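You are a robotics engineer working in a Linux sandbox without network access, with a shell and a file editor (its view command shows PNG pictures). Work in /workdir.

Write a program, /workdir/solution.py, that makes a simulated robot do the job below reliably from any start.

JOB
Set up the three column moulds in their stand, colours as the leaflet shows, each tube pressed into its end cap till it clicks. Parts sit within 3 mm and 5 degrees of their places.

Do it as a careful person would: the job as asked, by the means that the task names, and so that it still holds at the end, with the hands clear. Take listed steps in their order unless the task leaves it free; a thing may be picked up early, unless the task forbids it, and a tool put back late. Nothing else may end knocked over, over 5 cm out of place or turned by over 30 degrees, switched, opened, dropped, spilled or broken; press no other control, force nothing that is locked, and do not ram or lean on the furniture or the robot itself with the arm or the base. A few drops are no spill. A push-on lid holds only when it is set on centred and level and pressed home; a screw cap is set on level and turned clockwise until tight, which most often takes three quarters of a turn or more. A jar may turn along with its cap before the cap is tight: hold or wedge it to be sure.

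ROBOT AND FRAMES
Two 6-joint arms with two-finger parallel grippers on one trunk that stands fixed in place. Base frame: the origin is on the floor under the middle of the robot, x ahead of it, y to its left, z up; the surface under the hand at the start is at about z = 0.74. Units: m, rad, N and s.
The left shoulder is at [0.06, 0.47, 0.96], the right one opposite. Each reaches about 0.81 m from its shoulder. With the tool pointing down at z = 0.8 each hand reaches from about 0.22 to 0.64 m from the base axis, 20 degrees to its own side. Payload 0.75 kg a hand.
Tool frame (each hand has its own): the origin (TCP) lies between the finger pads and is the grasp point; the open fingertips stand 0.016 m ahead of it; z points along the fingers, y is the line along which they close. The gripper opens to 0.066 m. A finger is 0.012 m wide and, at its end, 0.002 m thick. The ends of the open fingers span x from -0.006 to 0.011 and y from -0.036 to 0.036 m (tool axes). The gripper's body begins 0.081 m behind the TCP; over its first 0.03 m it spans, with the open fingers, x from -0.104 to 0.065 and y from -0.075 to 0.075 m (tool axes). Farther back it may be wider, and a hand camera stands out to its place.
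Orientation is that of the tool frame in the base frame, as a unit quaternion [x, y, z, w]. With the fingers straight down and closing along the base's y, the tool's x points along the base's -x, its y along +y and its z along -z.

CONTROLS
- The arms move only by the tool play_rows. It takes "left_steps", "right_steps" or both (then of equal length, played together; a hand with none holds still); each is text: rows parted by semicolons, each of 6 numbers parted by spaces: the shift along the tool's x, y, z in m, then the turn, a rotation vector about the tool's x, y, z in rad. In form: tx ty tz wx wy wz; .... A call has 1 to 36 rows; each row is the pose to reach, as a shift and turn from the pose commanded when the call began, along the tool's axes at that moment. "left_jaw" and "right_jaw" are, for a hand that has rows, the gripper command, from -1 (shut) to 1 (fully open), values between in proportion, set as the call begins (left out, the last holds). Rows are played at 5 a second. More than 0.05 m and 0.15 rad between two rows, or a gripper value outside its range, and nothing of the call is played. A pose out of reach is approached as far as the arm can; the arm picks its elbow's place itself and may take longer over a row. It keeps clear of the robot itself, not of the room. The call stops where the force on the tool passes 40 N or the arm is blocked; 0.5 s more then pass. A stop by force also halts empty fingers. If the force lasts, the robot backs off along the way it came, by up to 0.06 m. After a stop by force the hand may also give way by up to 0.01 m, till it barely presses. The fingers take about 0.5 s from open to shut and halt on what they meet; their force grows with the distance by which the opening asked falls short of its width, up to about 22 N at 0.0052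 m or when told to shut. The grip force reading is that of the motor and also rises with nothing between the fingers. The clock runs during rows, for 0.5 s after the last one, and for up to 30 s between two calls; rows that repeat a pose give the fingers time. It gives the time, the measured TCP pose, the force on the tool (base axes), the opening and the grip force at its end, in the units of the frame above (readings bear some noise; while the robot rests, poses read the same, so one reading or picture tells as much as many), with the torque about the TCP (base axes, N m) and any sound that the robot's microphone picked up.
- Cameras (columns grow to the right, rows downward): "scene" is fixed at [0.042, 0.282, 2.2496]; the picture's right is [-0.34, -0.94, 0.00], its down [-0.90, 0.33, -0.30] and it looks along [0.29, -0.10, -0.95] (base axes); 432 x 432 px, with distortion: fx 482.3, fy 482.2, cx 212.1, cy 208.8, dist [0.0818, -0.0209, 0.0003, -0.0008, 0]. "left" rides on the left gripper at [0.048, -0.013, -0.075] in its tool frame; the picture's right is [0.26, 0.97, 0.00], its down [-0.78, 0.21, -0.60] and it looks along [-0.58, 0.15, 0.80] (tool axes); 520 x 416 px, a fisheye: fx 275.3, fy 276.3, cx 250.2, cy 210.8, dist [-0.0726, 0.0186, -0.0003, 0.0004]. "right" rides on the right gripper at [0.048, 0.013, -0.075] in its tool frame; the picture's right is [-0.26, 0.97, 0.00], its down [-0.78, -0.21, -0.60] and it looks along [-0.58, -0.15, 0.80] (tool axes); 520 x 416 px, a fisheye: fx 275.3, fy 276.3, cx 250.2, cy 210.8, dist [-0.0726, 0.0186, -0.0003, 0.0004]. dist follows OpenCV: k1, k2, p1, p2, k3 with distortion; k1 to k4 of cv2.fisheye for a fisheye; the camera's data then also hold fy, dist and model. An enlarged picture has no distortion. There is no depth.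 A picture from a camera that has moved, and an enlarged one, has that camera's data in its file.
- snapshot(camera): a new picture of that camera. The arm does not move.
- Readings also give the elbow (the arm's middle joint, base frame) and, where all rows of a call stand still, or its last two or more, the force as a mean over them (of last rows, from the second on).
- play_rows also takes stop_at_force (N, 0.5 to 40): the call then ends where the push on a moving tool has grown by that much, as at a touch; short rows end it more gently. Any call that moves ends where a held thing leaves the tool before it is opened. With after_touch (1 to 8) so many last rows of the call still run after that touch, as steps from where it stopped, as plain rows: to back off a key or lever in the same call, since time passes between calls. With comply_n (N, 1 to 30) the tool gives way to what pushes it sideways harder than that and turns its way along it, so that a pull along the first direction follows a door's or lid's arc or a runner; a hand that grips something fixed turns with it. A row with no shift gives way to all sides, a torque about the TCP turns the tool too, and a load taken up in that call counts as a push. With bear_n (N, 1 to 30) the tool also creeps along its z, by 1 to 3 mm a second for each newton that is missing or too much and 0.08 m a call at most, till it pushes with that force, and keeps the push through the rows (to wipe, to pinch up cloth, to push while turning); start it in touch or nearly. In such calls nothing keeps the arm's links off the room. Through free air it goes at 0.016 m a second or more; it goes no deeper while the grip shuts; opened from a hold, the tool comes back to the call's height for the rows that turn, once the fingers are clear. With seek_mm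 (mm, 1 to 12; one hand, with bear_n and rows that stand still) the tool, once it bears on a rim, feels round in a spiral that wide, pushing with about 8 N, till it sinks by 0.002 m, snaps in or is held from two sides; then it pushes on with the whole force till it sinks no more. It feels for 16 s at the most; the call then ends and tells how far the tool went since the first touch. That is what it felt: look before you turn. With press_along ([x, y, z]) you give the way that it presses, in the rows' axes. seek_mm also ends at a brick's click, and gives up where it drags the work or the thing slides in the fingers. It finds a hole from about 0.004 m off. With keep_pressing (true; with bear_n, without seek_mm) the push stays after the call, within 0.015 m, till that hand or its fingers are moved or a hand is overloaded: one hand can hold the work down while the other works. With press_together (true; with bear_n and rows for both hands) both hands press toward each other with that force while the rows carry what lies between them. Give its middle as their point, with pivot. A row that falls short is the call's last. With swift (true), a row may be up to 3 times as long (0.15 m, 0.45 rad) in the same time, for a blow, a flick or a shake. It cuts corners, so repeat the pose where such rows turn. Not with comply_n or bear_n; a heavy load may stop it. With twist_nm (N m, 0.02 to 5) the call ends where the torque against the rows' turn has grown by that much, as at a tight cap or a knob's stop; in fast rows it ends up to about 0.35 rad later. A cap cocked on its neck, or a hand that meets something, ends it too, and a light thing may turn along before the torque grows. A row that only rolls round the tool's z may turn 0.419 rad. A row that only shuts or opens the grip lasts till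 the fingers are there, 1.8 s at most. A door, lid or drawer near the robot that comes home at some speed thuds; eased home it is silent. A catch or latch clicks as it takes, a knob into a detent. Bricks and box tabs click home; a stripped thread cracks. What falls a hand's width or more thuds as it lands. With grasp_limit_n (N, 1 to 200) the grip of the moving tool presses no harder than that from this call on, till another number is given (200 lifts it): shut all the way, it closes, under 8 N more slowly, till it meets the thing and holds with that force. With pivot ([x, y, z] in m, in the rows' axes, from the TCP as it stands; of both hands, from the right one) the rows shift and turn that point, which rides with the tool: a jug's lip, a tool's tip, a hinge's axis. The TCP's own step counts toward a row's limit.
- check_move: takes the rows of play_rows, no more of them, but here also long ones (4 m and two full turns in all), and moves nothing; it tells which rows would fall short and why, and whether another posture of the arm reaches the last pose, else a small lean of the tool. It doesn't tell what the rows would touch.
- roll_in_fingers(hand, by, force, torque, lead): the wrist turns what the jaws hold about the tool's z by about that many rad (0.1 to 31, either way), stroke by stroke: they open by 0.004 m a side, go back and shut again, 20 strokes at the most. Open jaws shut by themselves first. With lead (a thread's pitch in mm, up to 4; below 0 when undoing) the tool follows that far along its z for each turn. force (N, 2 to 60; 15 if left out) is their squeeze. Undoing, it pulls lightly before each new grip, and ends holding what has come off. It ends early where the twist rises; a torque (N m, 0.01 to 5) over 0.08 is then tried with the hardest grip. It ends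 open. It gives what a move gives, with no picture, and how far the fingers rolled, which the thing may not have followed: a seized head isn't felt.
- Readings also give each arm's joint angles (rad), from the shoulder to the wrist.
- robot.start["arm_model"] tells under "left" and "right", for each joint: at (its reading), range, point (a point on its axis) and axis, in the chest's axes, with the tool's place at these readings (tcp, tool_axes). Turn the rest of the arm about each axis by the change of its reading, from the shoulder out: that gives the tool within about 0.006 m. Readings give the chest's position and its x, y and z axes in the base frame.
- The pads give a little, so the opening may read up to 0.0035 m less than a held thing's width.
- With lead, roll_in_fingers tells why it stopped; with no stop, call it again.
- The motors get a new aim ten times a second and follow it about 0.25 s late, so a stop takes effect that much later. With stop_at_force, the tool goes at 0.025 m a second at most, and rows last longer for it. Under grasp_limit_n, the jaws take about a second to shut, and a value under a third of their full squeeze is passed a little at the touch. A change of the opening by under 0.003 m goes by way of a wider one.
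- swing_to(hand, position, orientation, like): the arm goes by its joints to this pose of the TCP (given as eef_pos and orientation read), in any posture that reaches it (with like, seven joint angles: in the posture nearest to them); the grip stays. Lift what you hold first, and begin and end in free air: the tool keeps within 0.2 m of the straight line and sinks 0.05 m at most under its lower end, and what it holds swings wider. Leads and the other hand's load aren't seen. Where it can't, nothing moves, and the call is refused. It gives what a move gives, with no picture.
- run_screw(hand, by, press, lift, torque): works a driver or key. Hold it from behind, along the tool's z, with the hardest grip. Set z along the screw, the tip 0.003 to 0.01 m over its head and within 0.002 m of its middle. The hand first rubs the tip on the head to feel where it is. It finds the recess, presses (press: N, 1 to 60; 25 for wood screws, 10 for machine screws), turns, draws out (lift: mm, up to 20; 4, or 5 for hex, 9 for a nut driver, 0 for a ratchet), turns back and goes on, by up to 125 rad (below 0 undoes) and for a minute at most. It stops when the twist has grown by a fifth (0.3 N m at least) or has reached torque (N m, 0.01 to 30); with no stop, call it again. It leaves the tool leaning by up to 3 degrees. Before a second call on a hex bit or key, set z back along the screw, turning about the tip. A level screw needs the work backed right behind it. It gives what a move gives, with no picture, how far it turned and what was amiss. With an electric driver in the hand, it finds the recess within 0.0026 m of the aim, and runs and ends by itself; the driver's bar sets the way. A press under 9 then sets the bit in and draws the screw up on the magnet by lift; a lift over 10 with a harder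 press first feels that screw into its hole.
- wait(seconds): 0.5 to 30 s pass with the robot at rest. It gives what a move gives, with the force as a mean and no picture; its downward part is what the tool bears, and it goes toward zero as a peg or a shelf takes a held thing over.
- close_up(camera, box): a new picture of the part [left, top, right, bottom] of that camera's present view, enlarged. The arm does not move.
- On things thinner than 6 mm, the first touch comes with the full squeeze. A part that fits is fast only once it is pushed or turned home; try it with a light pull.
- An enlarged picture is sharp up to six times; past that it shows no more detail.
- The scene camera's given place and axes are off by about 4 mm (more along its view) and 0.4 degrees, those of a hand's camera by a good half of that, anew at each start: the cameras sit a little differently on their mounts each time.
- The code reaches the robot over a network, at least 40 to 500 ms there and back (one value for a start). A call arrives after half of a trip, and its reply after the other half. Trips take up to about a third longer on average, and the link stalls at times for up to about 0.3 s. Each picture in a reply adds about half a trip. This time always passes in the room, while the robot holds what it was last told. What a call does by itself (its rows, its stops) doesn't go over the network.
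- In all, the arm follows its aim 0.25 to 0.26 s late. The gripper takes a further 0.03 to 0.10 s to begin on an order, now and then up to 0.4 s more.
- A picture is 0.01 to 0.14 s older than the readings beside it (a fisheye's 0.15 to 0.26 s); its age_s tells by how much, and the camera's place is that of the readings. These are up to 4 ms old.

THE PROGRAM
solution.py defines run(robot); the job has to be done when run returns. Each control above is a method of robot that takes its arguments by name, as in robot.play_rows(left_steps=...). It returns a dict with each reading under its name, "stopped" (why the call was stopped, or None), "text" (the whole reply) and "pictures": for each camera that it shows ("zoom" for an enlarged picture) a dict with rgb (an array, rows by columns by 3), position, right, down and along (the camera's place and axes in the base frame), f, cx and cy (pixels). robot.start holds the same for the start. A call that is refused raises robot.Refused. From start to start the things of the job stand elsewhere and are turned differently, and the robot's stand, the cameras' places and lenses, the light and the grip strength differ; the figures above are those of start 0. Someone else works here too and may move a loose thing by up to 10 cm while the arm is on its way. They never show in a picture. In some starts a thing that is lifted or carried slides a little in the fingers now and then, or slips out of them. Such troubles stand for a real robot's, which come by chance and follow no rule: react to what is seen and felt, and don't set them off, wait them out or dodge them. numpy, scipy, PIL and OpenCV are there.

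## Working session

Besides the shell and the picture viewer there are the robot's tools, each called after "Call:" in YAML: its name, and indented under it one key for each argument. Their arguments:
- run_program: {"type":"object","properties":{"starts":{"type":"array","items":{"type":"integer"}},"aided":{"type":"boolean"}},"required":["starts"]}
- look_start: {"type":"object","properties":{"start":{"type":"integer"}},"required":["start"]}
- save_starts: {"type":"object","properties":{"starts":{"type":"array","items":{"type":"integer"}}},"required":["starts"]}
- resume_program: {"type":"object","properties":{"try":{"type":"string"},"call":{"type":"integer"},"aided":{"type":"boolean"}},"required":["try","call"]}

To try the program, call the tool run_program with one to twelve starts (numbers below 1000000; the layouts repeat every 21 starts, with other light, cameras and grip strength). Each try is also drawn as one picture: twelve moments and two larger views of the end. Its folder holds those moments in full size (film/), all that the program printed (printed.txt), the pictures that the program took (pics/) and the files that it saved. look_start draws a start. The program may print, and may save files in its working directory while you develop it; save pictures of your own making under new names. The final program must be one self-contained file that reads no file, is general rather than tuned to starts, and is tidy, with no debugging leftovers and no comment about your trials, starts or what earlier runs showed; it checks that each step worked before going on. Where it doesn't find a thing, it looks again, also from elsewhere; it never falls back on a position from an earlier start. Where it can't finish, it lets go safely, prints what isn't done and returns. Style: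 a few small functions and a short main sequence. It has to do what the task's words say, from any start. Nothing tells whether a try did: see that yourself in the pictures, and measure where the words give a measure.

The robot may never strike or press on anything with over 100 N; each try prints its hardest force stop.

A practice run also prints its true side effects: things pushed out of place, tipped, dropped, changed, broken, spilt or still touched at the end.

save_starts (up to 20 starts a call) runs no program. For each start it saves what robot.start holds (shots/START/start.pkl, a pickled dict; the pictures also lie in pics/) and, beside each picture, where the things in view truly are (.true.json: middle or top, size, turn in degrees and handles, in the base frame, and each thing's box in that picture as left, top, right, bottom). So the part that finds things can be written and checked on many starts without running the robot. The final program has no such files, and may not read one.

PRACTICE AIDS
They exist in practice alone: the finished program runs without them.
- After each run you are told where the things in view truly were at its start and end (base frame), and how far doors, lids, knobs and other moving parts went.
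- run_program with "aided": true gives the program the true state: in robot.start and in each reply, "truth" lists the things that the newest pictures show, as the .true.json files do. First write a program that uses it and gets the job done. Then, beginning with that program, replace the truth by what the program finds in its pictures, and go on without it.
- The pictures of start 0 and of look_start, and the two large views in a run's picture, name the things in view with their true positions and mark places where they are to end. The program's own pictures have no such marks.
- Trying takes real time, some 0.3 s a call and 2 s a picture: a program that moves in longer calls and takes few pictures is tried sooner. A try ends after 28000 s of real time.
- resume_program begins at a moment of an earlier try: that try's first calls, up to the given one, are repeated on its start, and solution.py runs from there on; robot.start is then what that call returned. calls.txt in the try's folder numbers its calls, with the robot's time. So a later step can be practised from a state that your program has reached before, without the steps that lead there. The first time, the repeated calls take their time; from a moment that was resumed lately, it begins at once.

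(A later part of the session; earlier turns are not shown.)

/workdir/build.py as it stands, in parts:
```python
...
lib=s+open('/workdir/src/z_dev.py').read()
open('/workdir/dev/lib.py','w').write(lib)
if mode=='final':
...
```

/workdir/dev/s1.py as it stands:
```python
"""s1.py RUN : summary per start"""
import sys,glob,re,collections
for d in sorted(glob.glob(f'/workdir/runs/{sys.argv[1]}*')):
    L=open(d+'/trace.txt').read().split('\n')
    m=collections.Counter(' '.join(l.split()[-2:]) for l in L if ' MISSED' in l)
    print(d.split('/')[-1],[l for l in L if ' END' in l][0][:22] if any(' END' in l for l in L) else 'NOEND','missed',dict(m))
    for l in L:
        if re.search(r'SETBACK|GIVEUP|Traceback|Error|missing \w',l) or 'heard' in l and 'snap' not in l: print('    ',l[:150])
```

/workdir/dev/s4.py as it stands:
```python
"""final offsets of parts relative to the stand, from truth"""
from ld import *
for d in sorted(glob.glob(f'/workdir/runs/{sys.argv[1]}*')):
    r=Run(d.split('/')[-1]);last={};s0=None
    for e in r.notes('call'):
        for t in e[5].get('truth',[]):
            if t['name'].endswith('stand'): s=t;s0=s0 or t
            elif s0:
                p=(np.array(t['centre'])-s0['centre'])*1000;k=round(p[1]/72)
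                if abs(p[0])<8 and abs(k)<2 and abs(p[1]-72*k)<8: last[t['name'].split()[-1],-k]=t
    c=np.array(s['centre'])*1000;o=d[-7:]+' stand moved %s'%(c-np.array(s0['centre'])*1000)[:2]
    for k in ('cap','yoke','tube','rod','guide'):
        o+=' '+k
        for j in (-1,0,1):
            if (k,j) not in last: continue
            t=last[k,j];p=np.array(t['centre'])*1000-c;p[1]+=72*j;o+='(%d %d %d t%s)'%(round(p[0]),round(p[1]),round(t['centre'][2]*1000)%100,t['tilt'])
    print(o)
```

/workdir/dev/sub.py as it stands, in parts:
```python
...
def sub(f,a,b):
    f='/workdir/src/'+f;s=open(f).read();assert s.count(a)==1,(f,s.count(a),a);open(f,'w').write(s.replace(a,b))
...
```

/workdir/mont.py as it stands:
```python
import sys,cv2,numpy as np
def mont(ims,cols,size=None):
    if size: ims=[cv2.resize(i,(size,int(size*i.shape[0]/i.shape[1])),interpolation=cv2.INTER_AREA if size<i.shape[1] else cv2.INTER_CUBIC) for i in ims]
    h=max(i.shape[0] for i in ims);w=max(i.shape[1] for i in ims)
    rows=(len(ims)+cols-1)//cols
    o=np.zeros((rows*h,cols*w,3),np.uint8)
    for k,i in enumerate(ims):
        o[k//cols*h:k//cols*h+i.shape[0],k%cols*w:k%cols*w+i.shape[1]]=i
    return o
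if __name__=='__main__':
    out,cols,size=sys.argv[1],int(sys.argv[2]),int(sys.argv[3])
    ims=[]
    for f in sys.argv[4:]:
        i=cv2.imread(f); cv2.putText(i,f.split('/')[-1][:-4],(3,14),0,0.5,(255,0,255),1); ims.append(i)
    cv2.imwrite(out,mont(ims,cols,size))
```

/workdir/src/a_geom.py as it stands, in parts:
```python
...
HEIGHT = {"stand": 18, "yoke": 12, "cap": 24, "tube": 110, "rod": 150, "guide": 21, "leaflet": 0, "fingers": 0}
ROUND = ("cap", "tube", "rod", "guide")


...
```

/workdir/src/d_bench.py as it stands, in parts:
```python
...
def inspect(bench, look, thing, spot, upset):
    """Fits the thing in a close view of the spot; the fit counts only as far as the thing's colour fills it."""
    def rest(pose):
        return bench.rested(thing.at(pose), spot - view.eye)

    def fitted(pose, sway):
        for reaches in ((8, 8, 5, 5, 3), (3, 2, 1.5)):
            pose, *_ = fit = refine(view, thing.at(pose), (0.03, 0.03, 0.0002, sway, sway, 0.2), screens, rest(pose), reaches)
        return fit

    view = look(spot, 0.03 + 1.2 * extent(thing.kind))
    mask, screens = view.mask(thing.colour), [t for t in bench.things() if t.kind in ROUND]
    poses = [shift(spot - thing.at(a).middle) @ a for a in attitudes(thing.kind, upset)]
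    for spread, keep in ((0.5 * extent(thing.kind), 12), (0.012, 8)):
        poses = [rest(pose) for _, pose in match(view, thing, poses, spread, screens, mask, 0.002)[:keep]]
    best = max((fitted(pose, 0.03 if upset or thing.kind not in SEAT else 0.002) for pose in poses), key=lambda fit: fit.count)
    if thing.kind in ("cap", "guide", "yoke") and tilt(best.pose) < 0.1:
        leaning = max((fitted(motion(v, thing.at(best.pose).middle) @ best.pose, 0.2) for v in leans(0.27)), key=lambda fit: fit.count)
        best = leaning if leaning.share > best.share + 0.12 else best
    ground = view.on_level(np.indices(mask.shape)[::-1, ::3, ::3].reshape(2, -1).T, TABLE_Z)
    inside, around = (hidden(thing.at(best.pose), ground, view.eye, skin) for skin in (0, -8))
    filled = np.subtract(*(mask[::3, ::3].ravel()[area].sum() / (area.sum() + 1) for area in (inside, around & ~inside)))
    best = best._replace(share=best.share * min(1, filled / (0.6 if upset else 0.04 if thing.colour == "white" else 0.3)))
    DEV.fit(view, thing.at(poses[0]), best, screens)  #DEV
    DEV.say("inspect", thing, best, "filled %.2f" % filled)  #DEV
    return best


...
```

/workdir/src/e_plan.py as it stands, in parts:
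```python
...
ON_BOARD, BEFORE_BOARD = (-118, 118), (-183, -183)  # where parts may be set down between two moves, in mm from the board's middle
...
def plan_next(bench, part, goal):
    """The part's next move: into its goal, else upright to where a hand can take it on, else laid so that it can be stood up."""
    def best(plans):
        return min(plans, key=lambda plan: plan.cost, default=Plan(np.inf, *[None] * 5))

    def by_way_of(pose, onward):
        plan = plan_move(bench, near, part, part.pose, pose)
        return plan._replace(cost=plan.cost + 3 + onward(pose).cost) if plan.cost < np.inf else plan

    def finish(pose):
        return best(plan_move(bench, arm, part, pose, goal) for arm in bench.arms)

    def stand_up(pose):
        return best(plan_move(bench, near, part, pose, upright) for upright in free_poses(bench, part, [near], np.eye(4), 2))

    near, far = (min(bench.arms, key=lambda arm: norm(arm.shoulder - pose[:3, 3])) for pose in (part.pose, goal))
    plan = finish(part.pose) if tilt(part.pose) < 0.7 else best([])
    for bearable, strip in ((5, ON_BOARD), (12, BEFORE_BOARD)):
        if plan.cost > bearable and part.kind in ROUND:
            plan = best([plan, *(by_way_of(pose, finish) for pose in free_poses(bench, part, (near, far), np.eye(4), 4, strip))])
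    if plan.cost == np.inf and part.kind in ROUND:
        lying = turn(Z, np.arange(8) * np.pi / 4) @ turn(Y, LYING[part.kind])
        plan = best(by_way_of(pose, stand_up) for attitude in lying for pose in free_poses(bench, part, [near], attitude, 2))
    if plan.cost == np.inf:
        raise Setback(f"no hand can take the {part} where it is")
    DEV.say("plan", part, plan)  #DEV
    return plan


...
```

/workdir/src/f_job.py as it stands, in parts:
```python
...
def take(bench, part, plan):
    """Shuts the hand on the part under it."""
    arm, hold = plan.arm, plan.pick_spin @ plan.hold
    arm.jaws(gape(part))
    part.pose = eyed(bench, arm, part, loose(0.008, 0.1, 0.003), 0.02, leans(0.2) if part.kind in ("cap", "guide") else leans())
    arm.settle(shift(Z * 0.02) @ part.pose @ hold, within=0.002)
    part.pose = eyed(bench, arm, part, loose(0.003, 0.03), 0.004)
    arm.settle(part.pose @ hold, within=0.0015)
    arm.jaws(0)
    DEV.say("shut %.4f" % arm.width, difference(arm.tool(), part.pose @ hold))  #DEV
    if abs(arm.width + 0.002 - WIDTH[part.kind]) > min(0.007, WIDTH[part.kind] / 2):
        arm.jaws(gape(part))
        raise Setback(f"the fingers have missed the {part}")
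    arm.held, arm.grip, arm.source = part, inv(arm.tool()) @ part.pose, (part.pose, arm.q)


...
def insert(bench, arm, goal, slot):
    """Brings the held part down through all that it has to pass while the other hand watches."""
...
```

View /tmp/m.png

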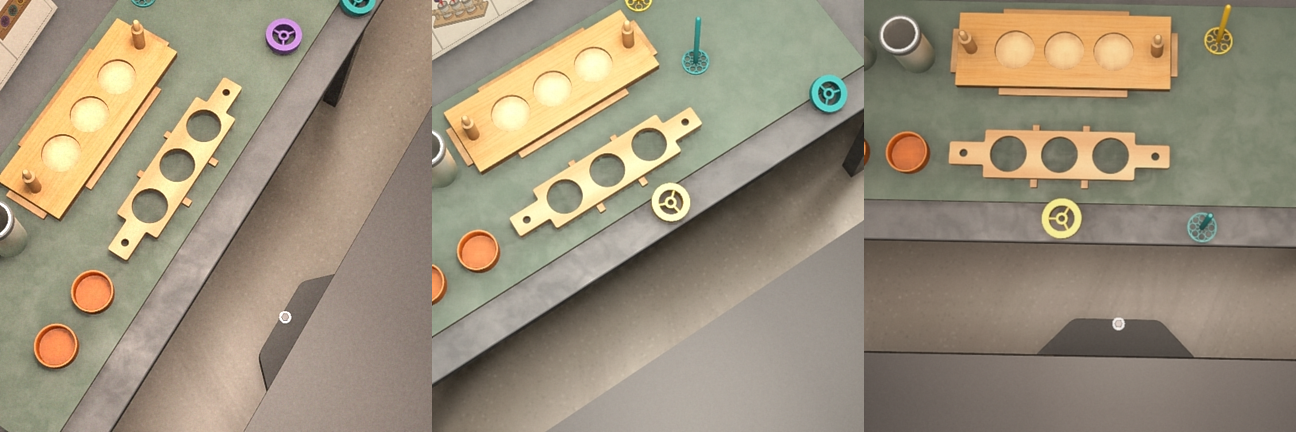

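```bash
cd /workdir/dev && cat > /tmp/e.py <<'E'
import sys;sys.path.insert(0,'/workdir/dev')
from sub import *
sub('e_plan.py',"""    for bearable, strip in ((5, ON_BOARD), (12, BEFORE_BOARD)):
        if plan.cost > bearable and part.kind in ROUND:
""","""    for kinds, bearable, strip in ((ROUND, 5, ON_BOARD), (SQUAT, 12, BEFORE_BOARD)):
        if part.kind in kinds and plan.cost > bearable:
""")
sub('a_geom.py','''ROUND = ("cap", "tube", "rod", "guide")
''','''ROUND, SQUAT = ("cap", "tube", "rod", "guide"), ("cap", "guide")
''')
sub('f_job.py','''part.kind in ("cap", "guide") else''','''part.kind in SQUAT else''')
sub('d_bench.py','''("cap", "guide", "yoke")''','''(*SQUAT, "yoke")''')
E
python3 /tmp/e.py && cd .. && python3 build.py dev && rm -rf /tmp/src_019 && cp -r src /tmp/src_019
```

```text
1356 lines
```

Call:
run_program:
  starts: [87,88,92,95,98,100,102,103]
  aided: true

```text
start 87: the program ran to its end; ended at 1484 s after 645 calls; force stops 0; side effects: none; picture: runs/019_start87/film.png
truly, at the start (base frame, m): yoke middle [0.397, 0.02, 0.765], turned -90.0 degrees; end cap middle [0.397, 0.235, 0.761], turned -90.0 degrees; pull-through rod middle [0.591, -0.265, 0.824], turned -108.0 degrees; rod guide middle [0.592, -0.361, 0.759], turned 11.0 degrees; end cap middle [0.397, 0.321, 0.761], turned -90.0 degrees; pull-through rod middle [0.515, -0.391, 0.824], turned 50.0 degrees; rod guide middle [0.367, -0.247, 0.759], turned -12.0 degrees; end cap middle [0.406, 0.455, 0.759], turned 8.0 degrees; pull-through rod middle [0.337, -0.461, 0.815], turned -108.0 degrees; rod guide middle [0.31, -0.364, 0.754], turned -96.0 degrees; mould tube middle [0.542, 0.235, 0.804], turned 90.0 degrees; mould tube middle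 [0.542, 0.321, 0.804], turned 90.0 degrees; mould tube middle [0.469, 0.535, 0.766], turned -158.0 degrees; column mould board middle [0.482, 0.02, 0.749], turned -90.0 degrees; column stand middle [0.552, 0.02, 0.793], turned -90.0 degrees
truly, at the end (base frame, m): yoke middle [0.552, 0.019, 0.823], turned -90.0 degrees; end cap middle [0.553, -0.052, 0.771], turned -145.0 degrees; pull-through rod middle [0.551, 0.092, 0.838], turned -39.0 degrees; rod guide middle [0.551, 0.092, 0.876], turned 63.0 degrees; end cap middle [0.553, 0.019, 0.771], turned 148.0 degrees; pull-through rod middle [0.554, 0.02, 0.838], turned 160.0 degrees; rod guide middle [0.554, 0.019, 0.876], turned -144.0 degrees; end cap middle [0.552, 0.092, 0.771], turned -55.0 degrees; pull-through rod middle [0.552, -0.052, 0.838], turned 82.0 degrees; rod guide middle [0.552, -0.052, 0.876], turned 143.0 degrees; mould tube middle [0.553, -0.052, 0.818], turned 10.0 degrees; mould tube middle [0.553, 0.019, 0.818], turned 0.0 degrees; mould tube middle [0.552, 0.092, 0.818], turned -80.0 degrees
Trying again: the white tube is not where it was.
Trying again: the white tube is not where it was.
Trying again: the white tube can't be made out over its place.

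start 88: the program ran to its end; ended at 1143 s after 478 calls; force stops 0; side effects: none; picture: runs/019_start88/film.png
truly, at the start (base frame, m): yoke middle [0.397, 0.02, 0.765], turned -90.0 degrees; end cap middle [0.397, 0.235, 0.761], turned -90.0 degrees; pull-through rod middle [0.577, -0.378, 0.824], turned -94.0 degrees; rod guide middle [0.494, -0.201, 0.759], turned 147.0 degrees; end cap middle [0.397, 0.321, 0.761], turned -90.0 degrees; pull-through rod middle [0.303, -0.334, 0.815], turned 157.0 degrees; rod guide middle [0.368, -0.469, 0.75], turned -103.0 degrees; end cap middle [0.422, 0.45, 0.76], turned -81.0 degrees; pull-through rod middle [0.497, -0.327, 0.824], turned -13.0 degrees; rod guide middle [0.345, -0.187, 0.759], turned -117.0 degrees; mould tube middle [0.542, 0.235, 0.804], turned 90.0 degrees; mould tube middle [0.542, 0.321, 0.804], turned 90.0 degrees; mould tube middle [0.586, 0.523, 0.766], turned 6.0 degrees; column mould board middle [0.482, 0.02, 0.749], turned -90.0 degrees; column stand middle [0.552, 0.02, 0.793], turned -90.0 degrees
truly, at the end (base frame, m): yoke middle [0.552, 0.021, 0.823], turned -90.0 degrees; end cap middle [0.552, -0.051, 0.771], turned -134.0 degrees; pull-through rod middle [0.552, 0.093, 0.838], turned -151.0 degrees; rod guide middle [0.552, 0.093, 0.876], turned 166.0 degrees; end cap middle [0.552, 0.021, 0.771], turned 148.0 degrees; pull-through rod middle [0.552, 0.022, 0.838], turned -30.0 degrees; rod guide middle [0.552, 0.021, 0.876], turned 157.0 degrees; end cap middle [0.552, 0.093, 0.771], turned -162.0 degrees; pull-through rod middle [0.55, -0.051, 0.838], turned 58.0 degrees; rod guide middle [0.551, -0.051, 0.876], turned 54.0 degrees; mould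 tube middle [0.552, -0.051, 0.818], turned -10.0 degrees; mould tube middle [0.552, 0.021, 0.818], turned -2.0 degrees; mould tube middle [0.552, 0.093, 0.818], turned 5.0 degrees

start 92: the program ran to its end; ended at 1194 s after 484 calls; force stops 0; side effects: none; picture: runs/019_start92/film.png
truly, at the start (base frame, m): yoke middle [0.397, 0.02, 0.765], turned -90.0 degrees; end cap middle [0.397, 0.235, 0.761], turned -90.0 degrees; pull-through rod middle [0.305, -0.13, 0.815], turned 160.0 degrees; rod guide middle [0.607, -0.299, 0.759], turned 174.0 degrees; end cap middle [0.397, 0.321, 0.761], turned -90.0 degrees; pull-through rod middle [0.35, -0.373, 0.824], turned -72.0 degrees; rod guide middle [0.477, -0.42, 0.756], turned -146.0 degrees; end cap middle [0.364, 0.405, 0.761], turned 163.0 degrees; pull-through rod middle [0.45, -0.184, 0.824], turned 118.0 degrees; rod guide middle [0.381, -0.302, 0.759], turned -172.0 degrees; mould tube middle [0.542, 0.235, 0.804], turned 90.0 degrees; mould tube middle [0.514, 0.37, 0.804], turned -50.0 degrees; mould tube middle [0.42, 0.549, 0.795], turned 10.0 degrees; column mould board middle [0.482, 0.02, 0.749], turned -90.0 degrees; column stand middle [0.552, 0.02, 0.793], turned -90.0 degrees
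truly, at the end (base frame, m): yoke middle [0.553, 0.019, 0.823], turned -90.0 degrees; end cap middle [0.553, -0.053, 0.771], turned -145.0 degrees; pull-through rod middle [0.552, 0.091, 0.838], turned -169.0 degrees; rod guide middle [0.552, 0.091, 0.876], turned -119.0 degrees; end cap middle [0.553, 0.02, 0.771], turned 147.0 degrees; pull-through rod middle [0.553, 0.021, 0.838], turned 178.0 degrees; rod guide middle [0.553, 0.021, 0.876], turned 136.0 degrees; end cap middle [0.552, 0.09, 0.771], turned 57.0 degrees; pull-through rod middle [0.553, -0.052, 0.838], turned 87.0 degrees; rod guide middle [0.553, -0.052, 0.876], turned 98.0 degrees; mould tube middle [0.553, -0.053, 0.818], turned 10.0 degrees; mould tube middle [0.553, 0.02, 0.818], turned -9.0 degrees; mould tube middle [0.552, 0.09, 0.818], turned 21.0 degrees
Trying again: the teal guide has left the fingers.

start 95: the program ran to its end; ended at 1131 s after 484 calls; force stops 0; side effects: none; picture: runs/019_start95/film.png
truly, at the start (base frame, m): yoke middle [0.347, 0.07, 0.765], turned -90.0 degrees; end cap middle [0.347, 0.285, 0.761], turned -90.0 degrees; pull-through rod middle [0.428, -0.248, 0.824], turned 146.0 degrees; rod guide middle [0.426, -0.174, 0.759], turned -175.0 degrees; end cap middle [0.347, 0.371, 0.761], turned -90.0 degrees; pull-through rod middle [0.326, -0.246, 0.824], turned 25.0 degrees; rod guide middle [0.323, -0.34, 0.759], turned -111.0 degrees; end cap middle [0.339, 0.483, 0.761], turned -61.0 degrees; pull-through rod middle [0.55, -0.158, 0.824], turned -88.0 degrees; rod guide middle [0.568, -0.289, 0.759], turned -41.0 degrees; mould tube middle [0.492, 0.285, 0.804], turned 90.0 degrees; mould tube middle [0.492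, 0.371, 0.804], turned 90.0 degrees; mould tube middle [0.473, 0.478, 0.804], turned 48.0 degrees; column mould board middle [0.432, 0.07, 0.749], turned -90.0 degrees; column stand middle [0.502, 0.07, 0.793], turned -90.0 degrees; leaflet middle [0.733, -0.038, 0.873], turned -88.0 degrees
truly, at the end (base frame, m): yoke middle [0.503, 0.07, 0.823], turned -90.0 degrees; end cap middle [0.503, -0.002, 0.771], turned 90.0 degrees; pull-through rod middle [0.503, 0.142, 0.838], turned 57.0 degrees; rod guide middle [0.503, 0.142, 0.876], turned -145.0 degrees; end cap middle [0.504, 0.07, 0.771], turned 146.0 degrees; pull-through rod middle [0.505, 0.07, 0.838], turned -72.0 degrees; rod guide middle [0.504, 0.07, 0.876], turned 124.0 degrees; end cap middle [0.503, 0.142, 0.771], turned 126.0 degrees; pull-through rod middle [0.504, -0.002, 0.838], turned -51.0 degrees; rod guide middle [0.504, -0.003, 0.876], turned -78.0 degrees; mould tube middle [0.503, -0.002, 0.818], turned 1.0 degrees; mould tube middle [0.504, 0.07, 0.818], turned 34.0 degrees; mould tube middle [0.503, 0.142, 0.818], turned -32.0 degrees
Trying again: the white tube has left the fingers.

start 98: the program ran to its end; ended at 1356 s after 599 calls; force stops 0; side effects: none; picture: runs/019_start98/film.png
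truly, at the start (base frame, m): yoke middle [0.397, 0.07, 0.765], turned -90.0 degrees; end cap middle [0.397, 0.285, 0.761], turned -90.0 degrees; pull-through rod middle [0.623, -0.173, 0.824], turned 77.0 degrees; rod guide middle [0.451, -0.261, 0.759], turned 34.0 degrees; end cap middle [0.42, 0.396, 0.761], turned 160.0 degrees; pull-through rod middle [0.555, -0.209, 0.824], turned 115.0 degrees; rod guide middle [0.404, -0.408, 0.75], turned 32.0 degrees; end cap middle [0.394, 0.482, 0.761], turned -178.0 degrees; pull-through rod middle [0.684, -0.447, 0.752], turned 180.0 degrees; rod guide middle [0.336, -0.159, 0.759], turned -170.0 degrees; mould tube middle [0.542, 0.285, 0.804], turned 90.0 degrees; mould tube middle [0.542, 0.371, 0.804], turned 90.0 degrees; mould tube middle [0.533, 0.558, 0.795], turned -20.0 degrees; column mould board middle [0.482, 0.07, 0.749], turned -90.0 degrees; column stand middle [0.552, 0.07, 0.793], turned -90.0 degrees; leaflet middle [0.755, 0.121, 0.873], turned -88.0 degrees
truly, at the end (base frame, m): yoke middle [0.551, 0.071, 0.823], turned -90.0 degrees; end cap middle [0.551, -0.002, 0.771], turned -29.0 degrees; pull-through rod middle [0.551, 0.142, 0.838], turned 94.0 degrees; rod guide middle [0.551, 0.142, 0.876], turned 85.0 degrees; end cap middle [0.551, 0.07, 0.771], turned -157.0 degrees; pull-through rod middle [0.55, 0.071, 0.838], turned -177.0 degrees; rod guide middle [0.551, 0.07, 0.876], turned -17.0 degrees; end cap middle [0.551, 0.142, 0.771], turned 50.0 degrees; pull-through rod middle [0.551, -0.002, 0.838], turned -14.0 degrees; rod guide middle [0.551, -0.002, 0.876], turned -67.0 degrees; mould tube middle [0.551, -0.002, 0.818], turned -6.0 degrees; mould tube middle [0.551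, 0.07, 0.818], turned 92.0 degrees; mould tube middle [0.551, 0.142, 0.818], turned -51.0 degrees

start 100: the program ran to its end; ended at 1323 s after 495 calls; force stops 0; side effects: none; picture: runs/019_start100/film.png
truly, at the start (base frame, m): yoke middle [0.397, 0.07, 0.765], turned -90.0 degrees; end cap middle [0.397, 0.285, 0.761], turned -90.0 degrees; pull-through rod middle [0.474, -0.419, 0.815], turned -170.0 degrees; rod guide middle [0.62, -0.212, 0.759], turned -105.0 degrees; end cap middle [0.397, 0.371, 0.761], turned -90.0 degrees; pull-through rod middle [0.48, -0.277, 0.824], turned 101.0 degrees; rod guide middle [0.317, -0.297, 0.756], turned -81.0 degrees; end cap middle [0.576, 0.574, 0.752], turned 143.0 degrees; pull-through rod middle [0.539, -0.197, 0.824], turned 174.0 degrees; rod guide middle [0.335, -0.21, 0.759], turned -12.0 degrees; mould tube middle [0.542, 0.285, 0.804], turned 90.0 degrees; mould tube middle [0.542, 0.371, 0.804], turned 90.0 degrees; mould tube middle [0.6, 0.466, 0.804], turned -109.0 degrees; column mould board middle [0.482, 0.07, 0.749], turned -90.0 degrees; column stand middle [0.552, 0.07, 0.793], turned -90.0 degrees; leaflet middle [0.75, 0.115, 0.873], turned -89.0 degrees
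truly, at the end (base frame, m): yoke middle [0.552, 0.07, 0.823], turned -90.0 degrees; end cap middle [0.553, -0.001, 0.771], turned 165.0 degrees; pull-through rod middle [0.553, 0.143, 0.838], turned -101.0 degrees; rod guide middle [0.553, 0.142, 0.876], turned -77.0 degrees; end cap middle [0.552, 0.07, 0.771], turned 157.0 degrees; pull-through rod middle [0.553, 0.07, 0.838], turned 12.0 degrees; rod guide middle [0.553, 0.069, 0.876], turned 21.0 degrees; end cap middle [0.552, 0.142, 0.771], turned 114.0 degrees; pull-through rod middle [0.553, 0.0, 0.838], turned 116.0 degrees; rod guide middle [0.553, -0.001, 0.876], turned -111.0 degrees; mould tube middle [0.553, -0.001, 0.818], turned 10.0 degrees; mould tube middle [0.552, 0.07, 0.818], turned 21.0 degrees; mould tube middle [0.552, 0.142, 0.818], turned -156.0 degrees
Trying again: the purple guide is not where it was.

start 102: the program ran to its end; ended at 1230 s after 498 calls; force stops 0; side effects: none; picture: runs/019_start102/film.png
truly, at the start (base frame, m): yoke middle [0.397, 0.07, 0.765], turned -90.0 degrees; end cap middle [0.397, 0.285, 0.761], turned -90.0 degrees; pull-through rod middle [0.478, -0.305, 0.824], turned 101.0 degrees; rod guide middle [0.323, -0.252, 0.757], turned 151.0 degrees; end cap middle [0.397, 0.371, 0.761], turned -90.0 degrees; pull-through rod middle [0.573, -0.157, 0.824], turned 10.0 degrees; rod guide middle [0.63, -0.301, 0.759], turned -3.0 degrees; end cap middle [0.342, 0.576, 0.752], turned 133.0 degrees; pull-through rod middle [0.458, -0.419, 0.815], turned 32.0 degrees; rod guide middle [0.312, -0.109, 0.755], turned 87.0 degrees; mould tube middle [0.542, 0.285, 0.804], turned 90.0 degrees; mould tube middle [0.542, 0.371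, 0.804], turned 90.0 degrees; mould tube middle [0.519, 0.567, 0.795], turned -62.0 degrees; column mould board middle [0.482, 0.07, 0.749], turned -90.0 degrees; column stand middle [0.552, 0.07, 0.793], turned -90.0 degrees
truly, at the end (base frame, m): yoke middle [0.552, 0.07, 0.823], turned -90.0 degrees; end cap middle [0.552, -0.002, 0.771], turned 159.0 degrees; pull-through rod middle [0.55, 0.141, 0.838], turned 151.0 degrees; rod guide middle [0.55, 0.142, 0.876], turned -55.0 degrees; end cap middle [0.551, 0.071, 0.771], turned -51.0 degrees; pull-through rod middle [0.55, 0.071, 0.838], turned 60.0 degrees; rod guide middle [0.551, 0.071, 0.876], turned 17.0 degrees; end cap middle [0.551, 0.142, 0.771], turned -39.0 degrees; pull-through rod middle [0.552, -0.002, 0.838], turned -38.0 degrees; rod guide middle [0.552, -0.002, 0.876], turned -55.0 degrees; mould tube middle [0.552, -0.002, 0.818], turned -29.0 degrees; mould tube middle [0.551, 0.071, 0.818], turned 82.0 degrees; mould tube middle [0.551, 0.142, 0.818], turned -113.0 degrees

start 103: the program ran to its end; ended at 1420 s after 634 calls; force stops 0; side effects: none; picture: runs/019_start103/film.png
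truly, at the start (base frame, m): yoke middle [0.447, 0.02, 0.765], turned -90.0 degrees; end cap middle [0.447, 0.235, 0.761], turned -90.0 degrees; pull-through rod middle [0.759, -0.445, 0.815], turned 94.0 degrees; rod guide middle [0.423, -0.245, 0.759], turned -3.0 degrees; end cap middle [0.447, 0.321, 0.761], turned -90.0 degrees; pull-through rod middle [0.651, -0.197, 0.824], turned -21.0 degrees; rod guide middle [0.36, -0.367, 0.754], turned 94.0 degrees; end cap middle [0.447, 0.52, 0.752], turned 103.0 degrees; pull-through rod middle [0.53, -0.399, 0.824], turned -89.0 degrees; rod guide middle [0.545, -0.299, 0.759], turned 67.0 degrees; mould tube middle [0.592, 0.235, 0.804], turned 90.0 degrees; mould tube middle [0.569, 0.395, 0.804], turned 2.0 degrees; mould tube middle [0.6, 0.482, 0.795], turned 48.0 degrees; column mould board middle [0.532, 0.02, 0.749], turned -90.0 degrees; column stand middle [0.602, 0.02, 0.793], turned -90.0 degrees
truly, at the end (base frame, m): yoke middle [0.603, 0.021, 0.823], turned -90.0 degrees; end cap middle [0.603, -0.051, 0.771], turned -50.0 degrees; pull-through rod middle [0.602, 0.094, 0.838], turned 89.0 degrees; rod guide middle [0.602, 0.094, 0.876], turned 7.0 degrees; end cap middle [0.603, 0.021, 0.771], turned 151.0 degrees; pull-through rod middle [0.603, 0.022, 0.838], turned -30.0 degrees; rod guide middle [0.603, 0.021, 0.876], turned 75.0 degrees; end cap middle [0.602, 0.093, 0.771], turned -154.0 degrees; pull-through rod middle [0.603, -0.05, 0.838], turned 28.0 degrees; rod guide middle [0.603, -0.051, 0.876], turned 178.0 degrees; mould tube middle [0.603, -0.051, 0.818], turned 10.0 degrees; mould tube middle [0.603, 0.021, 0.818], turned -118.0 degrees; mould tube middle [0.602, 0.093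, 0.818], turned -64.0 degrees
Trying again: the white tube has left the fingers.
Trying again: the teal rod does not go into its place.
```

```bash
cd /workdir && python3 dev/s1.py 019 && cd dev && python3 s4.py 019; grep -c "snap" ../runs/019_*/trace.txt; grep -h leaflet ../runs/019_*/trace.txt | grep -v inspect | cut -c1-150
```

```text
019_start100 #495 z208 1323s/1611 E missed {}
     #366 z155 975s/1226 SETBACK the purple guide is not where it was
019_start102 #498 z201 1230s/1508 E missed {'tube yoke': 1, 'rod tube': 1}
019_start103 #634 z273 1420s/1709 E missed {'rod tube': 10}
     #243 z103 579s/770 SETBACK the white tube has left the fingers
     #401 z178 906s/1169 SETBACK the teal rod does not go into its place
019_start87 #645 z303 1484s/1835 E missed {'rod tube': 1}
     #229 z111 558s/796 SETBACK the white tube is not where it was
     #278 z139 656s/927 SETBACK the white tube is not where it was
     #313 z161 718s/1002 SETBACK the white tube can't be made out over its place
     #350 z185 765s/1089 SURVEY missing white tube
019_start88 #478 z207 1143s/1509 E missed {'rod tube': 1, 'guide rod': 1}
019_start92 #484 z203 1194s/1473 E missed {'rod tube': 1}
     #404 z167 1000s/1242 SETBACK the teal guide has left the fingers
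019_start95 #484 z211 1131s/1500 E missed {}
     #231 z106 533s/779 SETBACK the white tube has left the fingers
019_start98 #599 z239 1356s/1803 E missed {'rod tube': 5}
tart100 stand moved [0. 0.] cap(0 0 71 t0)(0 0 71 t0)(1 1 71 t0) yoke(0 0 23 t0) tube(0 0 18 t0)(0 0 18 t0)(1 1 18 t0) rod(1 1 38 t0)(1 0 38 t0)(1 2 38 t0) guide(1 0 76 t0)(1 -1 76 t0)(1 1 76 t0)
tart102 stand moved [0. 0.] cap(-1 0 71 t0)(-1 1 71 t0)(0 0 71 t0) yoke(0 0 23 t0) tube(-1 0 18 t0)(-1 1 18 t0)(0 0 18 t0) rod(-2 -1 38 t0)(-2 1 38 t0)(0 0 38 t0) guide(-2 0 76 t0)(-1 1 76 t0)(0 0 76 t0)
tart103 stand moved [0. 0.] cap(0 1 71 t0)(1 1 71 t0)(1 1 71 t0) yoke(1 1 23 t0) tube(0 1 18 t0)(1 1 18 t0)(1 1 18 t0) rod(0 2 38 t0)(1 2 38 t0)(1 2 38 t0) guide(0 2 76 t0)(1 1 76 t0)(1 1 76 t0)
start87 stand moved [ 0. -1.] cap(0 1 71 t0)(1 0 71 t0)(1 1 71 t0) yoke(0 0 23 t0) tube(0 1 18 t0)(1 0 18 t0)(1 1 18 t0) rod(-1 1 38 t0)(2 1 38 t0)(0 1 38 t0) guide(-1 1 76 t0)(2 0 76 t0)(0 1 76 t0)
start88 stand moved [1. 0.] cap(-1 1 71 t0)(-1 1 71 t0)(-1 1 71 t0) yoke(-1 1 23 t0) tube(-1 1 18 t0)(-1 1 18 t0)(-1 1 18 t0) rod(-1 1 38 t0)(-1 2 38 t0)(-3 1 38 t0) guide(-1 1 76 t0)(-1 1 76 t0)(-2 1 76 t0)
start92 stand moved [ 1. -1.] cap(-1 -1 71 t0)(0 1 71 t0)(0 0 71 t0) yoke(0 0 23 t0) tube(-1 -1 18 t0)(0 1 18 t0)(0 0 18 t0) rod(-1 0 38 t0)(0 2 38 t0)(0 1 38 t0) guide(-1 0 76 t0)(0 2 76 t0)(0 1 76 t0)
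start95 stand moved [1. 0.] cap(0 0 71 t0)(1 0 71 t0)(0 0 71 t0) yoke(0 0 23 t0) tube(0 0 18 t0)(1 0 18 t0)(0 0 18 t0) rod(0 0 38 t0)(2 0 38 t0)(1 0 38 t0) guide(0 0 76 t0)(1 0 76 t0)(1 -1 76 t0)
start98 stand moved [0. 0.] cap(-1 0 71 t0)(-1 0 71 t0)(-1 0 71 t0) yoke(-1 1 23 t0) tube(-1 0 18 t0)(-1 0 18 t0)(-1 0 18 t0) rod(-1 0 38 t0)(-2 1 38 t0)(-1 0 38 t0) guide(-1 0 76 t0)(-1 0 76 t0)(-1 0 76 t0)
../runs/019_start100/trace.txt:3
../runs/019_start102/trace.txt:3
../runs/019_start103/trace.txt:3
../runs/019_start87/trace.txt:3
../runs/019_start88/trace.txt:3
../runs/019_start92/trace.txt:3
../runs/019_start95/trace.txt:3
../runs/019_start98/trace.txt:3
#30 z28 13s/159 leaflet {'purple': [0.4, -0.15, -0.27], 'teal': [-0.26, 0.32, -0.25], 'yellow': [0.44, 0.44, 0.77]}
#25 z23 14s/135 leaflet {'purple': [0.44, -0.11, -0.25], 'teal': [-0.26, 0.34, -0.24], 'yellow': [0.4, 0.41, 0.76]}
#25 z23 12s/134 leaflet {'purple': [0.39, -0.19, -0.28], 'teal': [-0.21, 0.43, -0.19], 'yellow': [0.42, 0.42, 0.78]}
#36 z34 13s/180 leaflet {'purple': [0.39, -0.15, -0.26], 'teal': [-0.25, 0.36, -0.23], 'yellow': [0.42, 0.42, 0.76]}
#31 z29 13s/192 leaflet {'purple': [0.42, -0.14, -0.25], 'teal': [-0.29, 0.32, -0.26], 'yellow': [0.43, 0.42, 0.78]}
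#25 z23 13s/109 leaflet {'purple': [0.43, -0.13, -0.23], 'teal': [-0.23, 0.4, -0.21], 'yellow': [0.38, 0.38, 0.72]}
#26 z24 12s/138 leaflet {'purple': [0.45, -0.09, -0.21], 'teal': [-0.26, 0.32, -0.24], 'yellow': [0.37, 0.36, 0.72]}
#31 z29 13s/224 leaflet {'purple': [0.45, -0.14, -0.24], 'teal': [-0.26, 0.39, -0.23], 'yellow': [0.41, 0.41, 0.8]}
```

View /workdir/runs/019_start95/film.png

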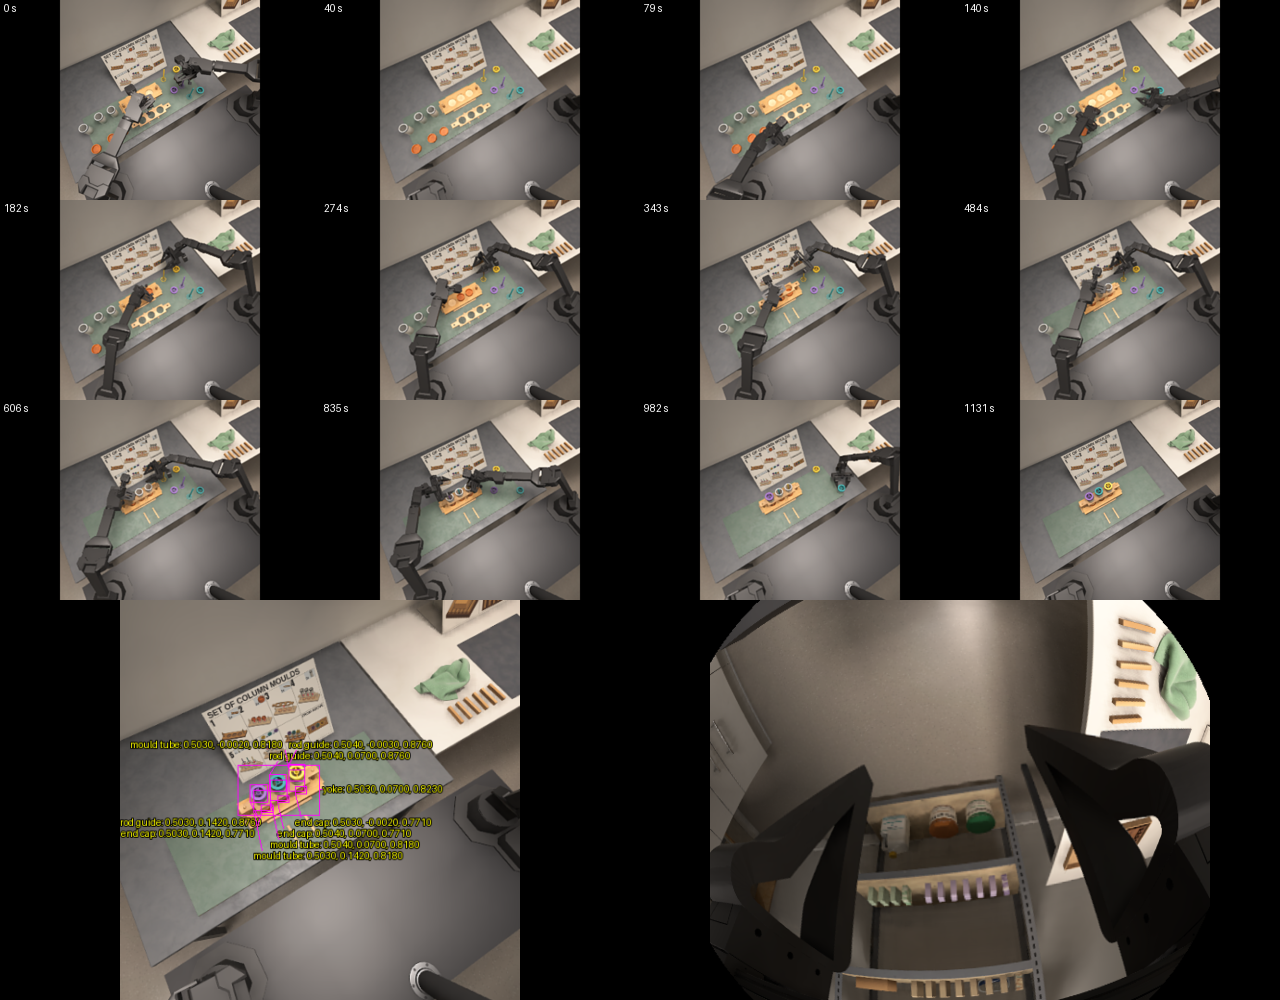

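```bash
cd /workdir && awk -F'[# ]' '$2>=222 && $2<=375' runs/019_start87/trace.txt | grep -v "travel\|inspect [^w]\|STATE" | cut -c1-170
```

```text
#226 z110 544s/777 steady 109 left s0.77 n342 <-0.6 1.6 0.0|-0.4 0.1 0.1>
#226 z110 544s/778 steady 110 right s0.84 n449 <0.8 -0.4 -0.0|0.1 0.4 0.1>
#226 z110 544s/782   view 109 white tube fit[(545.3 26.5 763.7 t0.3) s0.97 n268] <0.9 -0.4 0.5|-0.3 0.2 0.0>
#226 z110 544s/782   view 110 white tube fit[(545.4 26.6 763.7 t0.3) s0.97 n260] <1.0 -0.3 0.5|0.1 0.3 -0.0>
#226 z110 544s/782 PLACED white tube <1.0 -0.4 0.3|-0.1 0.2 0.0> true(553 19 818 t0)
#226 z110 544s/787 plan white tube plan[4.1 left h102 lean-48 goal (474.3 296.8 749.0 t0.0)]
#229 z111 558s/796 eyed white tube fit[(462.3 599.7 767.2 t92.5) s0.49 n79] <0.0 4.0 -3.3|0.8 -0.0 -0.1>
#229 z111 558s/796 SETBACK the white tube is not where it was
#239 z118 575s/812 inspect white tube fit[(766.5 655.0 740.0 t0.0) s-1.37 n2] filled -0.15
#240 z119 575s/813 inspect white tube fit[(440.9 548.2 740.0 t0.0) s0.15 n-94] filled 0.43
#241 z120 575s/814 inspect white tube fit[(440.8 505.1 740.0 t0.0) s0.14 n-96] filled 0.42
#242 z121 575s/815 inspect white tube fit[(396.1 -511.0 740.0 t0.0) s0.08 n-132] filled 0.16
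#243 z122 575s/816 inspect white tube fit[(427.7 -21.6 749.0 t0.0) s0.00 n-143] filled 0.00
#244 z123 575s/817 inspect white tube fit[(639.9 -462.5 740.0 t0.0) s-0.01 n-152] filled -0.01
#251 z130 575s/866 inspect white tube fit[(462.4 595.7 770.6 t91.7) s0.68 n186] filled 0.86
#252 z131 575s/869 inspect white tube fit[(493.5 -590.5 785.5 t99.8) s0.17 n122] filled 0.18
#253 z132 575s/872 inspect white tube fit[(462.3 595.7 770.7 t91.7) s0.68 n174] filled 0.88
#254 z133 575s/875 inspect white tube fit[(462.3 595.7 770.5 t91.7) s0.68 n184] filled 0.86
#255 z134 575s/881 inspect white tube fit[(462.3 595.7 770.6 t91.7) s0.69 n187] filled 0.87
#256 z135 575s/885 inspect white tube fit[(740.5 736.3 767.0 t89.7) s-0.11 n72] filled -0.10
#256 z135 575s/885 SURVEY missing
#256 z135 575s/888 plan white tube plan[4.4 left h108 lean56 goal (513.5 416.9 749.0 t0.0)]
#260 z136 617s/896 eyed white tube fit[(463.5 597.9 769.9 t93.4) s0.65 n98] <1.3 2.2 -0.7|1.7 -0.1 0.2>
#262 z137 620s/899 eyed white tube fit[(463.2 598.0 770.2 t93.4) s0.58 n76] <-0.3 0.1 0.2|0.0 -0.0 0.4>
#265 z137 626s/902 shut 0.0485 <-0.2 -0.6 -1.8|-0.1 0.1 0.0>
#273 z137 647s/918 plan white tube plan[0.5 left h108 lean32 goal (544.4 98.9 763.2 t0.0)]
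#276 z138 652s/923 eyed white tube fit[(512.1 418.3 747.6 t1.9) s0.51 n88] <-1.0 0.8 -1.7|-1.5 1.2 0.0>
#278 z139 656s/927 eyed white tube fit[(513.1 418.5 746.6 t2.7) s0.47 n71] <1.0 0.2 -1.0|-0.4 0.8 -0.0>
#278 z139 656s/927 SETBACK the white tube is not where it was
#287 z146 664s/935 inspect white tube fit[(513.0 418.8 749.0 t0.2) s0.52 n94] filled 0.35
#288 z147 664s/936 inspect white tube fit[(759.2 652.0 740.0 t0.0) s-1.27 n3] filled -0.14
#289 z148 664s/937 inspect white tube fit[(396.1 -511.0 740.0 t0.0) s0.07 n-137] filled 0.16
#290 z149 664s/938 inspect white tube fit[(427.7 -21.4 749.0 t0.0) s0.00 n-149] filled 0.00
#291 z150 664s/939 inspect white tube fit[(516.9 470.1 749.0 t0.0) s-0.13 n-100] filled -0.04
#292 z151 664s/939 inspect white tube fit[(748.6 -512.1 740.0 t0.0) s0.00 n-152] filled 0.00
#298 z157 664s/962 SURVEY missing
#298 z157 664s/963 plan white tube plan[0.6 left h103 lean-40 goal (544.4 98.9 763.2 t0.0)]
#302 z158 688s/969 eyed white tube fit[(513.8 417.1 746.7 t1.7) s0.72 n178] <0.8 -1.7 -2.3|-1.5 0.3 0.0>
#304 z159 690s/972 eyed white tube fit[(513.4 417.6 746.6 t1.6) s0.63 n101] <-0.5 0.5 -0.1|0.2 0.1 0.0>
#306 z159 694s/974 shut 0.0486 <0.6 0.8 0.1|-0.2 -0.3 0.0>
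#309 z159 708s/987 vantages 124
#313 z161 718s/998 steady 160 left s0.93 n461 <1.1 2.0 -0.4|0.1 0.1 0.1>
#313 z161 718s/998 steady 161 right s0.90 n436 <-0.0 0.5 -0.7|-0.0 0.1 0.0>
#313 z161 718s/999   target 160 wooden yoke fit[(544.8 26.4 817.5 t0.1) s0.88 n70] <0.1 -0.4 -0.1|-0.1 0.0 0.0>
#313 z161 718s/999   target 161 wooden yoke fit[(544.8 26.5 817.6 t0.1) s0.80 n76] <0.2 -0.4 0.1|0.0 -0.0 -0.0>
#313 z161 718s/1002 SETBACK the white tube can't be made out over its place
#333 z168 765s/1038 inspect white tube fit[(512.8 419.0 749.1 t0.3) s0.48 n73] filled 0.35
#334 z169 765s/1039 inspect white tube fit[(759.4 652.1 740.0 t0.0) s-1.19 n1] filled -0.14
#335 z170 765s/1039 inspect white tube fit[(395.4 -510.9 740.0 t0.0) s0.09 n-126] filled 0.17
#336 z171 765s/1040 inspect white tube fit[(427.7 -22.3 749.0 t0.0) s0.00 n-149] filled 0.00
#337 z172 765s/1041 inspect white tube fit[(515.9 470.2 749.0 t0.1) s-0.12 n-106] filled -0.04
#338 z173 765s/1042 inspect white tube fit[(426.5 -511.2 740.0 t0.0) s0.01 n-150] filled 0.01
#345 z180 765s/1074 inspect white tube fit[(513.5 419.3 859.7 t178.1) s0.48 n162] filled 0.38
#346 z181 765s/1076 inspect white tube fit[(514.8 419.5 859.6 t178.8) s0.45 n152] filled 0.37
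#347 z182 765s/1078 inspect white tube fit[(515.0 284.2 776.6 t90.1) s-0.08 n40] filled -0.12
#348 z183 765s/1082 inspect white tube fit[(493.5 -589.3 785.5 t99.8) s0.18 n120] filled 0.20
#349 z184 765s/1086 inspect white tube fit[(384.7 -587.1 764.8 t81.6) s0.14 n-20] filled 0.29
#350 z185 765s/1089 inspect white tube fit[(376.9 47.3 776.0 t92.9) s0.01 n126] filled 0.01
#350 z185 765s/1089 SURVEY missing white tube
#359 z192 797s/1096 inspect white tube fit[(512.9 419.0 749.1 t0.3) s0.49 n80] filled 0.36
#360 z193 797s/1097 inspect white tube fit[(761.6 653.0 740.0 t0.0) s-1.28 n4] filled -0.14
#361 z194 797s/1098 inspect white tube fit[(395.7 -510.9 740.0 t0.0) s0.08 n-132] filled 0.17
#362 z195 797s/1099 inspect white tube fit[(519.0 470.7 749.1 t0.2) s-0.15 n-99] filled -0.05
#363 z196 797s/1100 inspect white tube fit[(437.6 -20.1 749.0 t0.0) s0.00 n-138] filled 0.00
#364 z197 797s/1101 inspect white tube fit[(436.2 -511.1 740.0 t0.0) s-0.00 n-154] filled -0.00
#365 z198 797s/1111 inspect white tube fit[(513.5 419.3 859.7 t178.1) s0.48 n162] filled 0.38
#366 z199 797s/1113 inspect white tube fit[(514.8 419.5 859.6 t178.8) s0.44 n148] filled 0.37
#367 z200 797s/1115 inspect white tube fit[(507.4 284.2 776.5 t90.1) s-0.06 n6] filled -0.11
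#368 z201 797s/1117 inspect white tube fit[(493.5 -590.9 785.5 t99.8) s0.16 n118] filled 0.18
#369 z202 797s/1118 inspect white tube fit[(384.7 -587.0 764.8 t81.6) s0.14 n-14] filled 0.28
#370 z203 797s/1121 inspect white tube fit[(513.5 419.3 859.1 t179.7) s0.54 n216] filled 0.36
#370 z203 797s/1121 SURVEY missing
#370 z203 797s/1141 plan white tube plan[8.4 left h22 lean-88 goal (493.9 301.9 774.0 t88.5)]
#374 z204 835s/1153 eyed white tube fit[(515.9 419.6 858.4 t179.8) s0.94 n57] <2.4 0.3 -0.7|0.1 0.5 -0.0>
```

```bash
cd /workdir && grep "inspect white tube" runs/019_start87/trace.txt | head -12 | cut -c1-120; cd dev; export OMP_NUM_THREADS=1; python3 ld.py 019_start87 3 520 130 130:raw 111 136 136:raw 203:raw
```

```text
#14 z12 13s/101 inspect white tube fit[(534.1 327.8 749.0 t0.3) s0.97 n319] filled 0.23
#16 z14 13s/107 inspect white tube fit[(534.2 241.9 749.0 t0.1) s0.94 n308] filled 0.19
#18 z16 13s/111 inspect white tube fit[(440.3 504.9 740.0 t0.1) s0.17 n-82] filled 0.41
#19 z17 13s/112 inspect white tube fit[(442.6 549.3 740.0 t0.0) s0.12 n-106] filled 0.47
#20 z18 13s/113 inspect white tube fit[(395.4 -511.0 740.0 t0.0) s0.09 n-125] filled 0.17
#21 z19 13s/114 inspect white tube fit[(759.4 652.1 740.0 t0.0) s-1.27 n3] filled -0.14
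#22 z20 13s/115 inspect white tube fit[(289.5 153.8 740.1 t0.2) s0.03 n-114] filled 0.01
#23 z21 13s/116 inspect white tube fit[(636.9 -511.8 740.0 t0.0) s0.01 n-156] filled 0.01
#30 z28 13s/162 inspect white tube fit[(462.4 595.7 770.6 t91.7) s0.68 n182] filled 0.86
#31 z29 13s/167 inspect white tube fit[(493.5 -592.1 785.6 t99.8) s0.15 n120] filled 0.17
#32 z30 13s/170 inspect white tube fit[(462.3 595.7 770.6 t91.7) s0.67 n166] filled 0.88
#33 z31 13s/172 inspect white tube fit[(462.3 595.7 770.5 t91.7) s0.69 n187] filled 0.86
```

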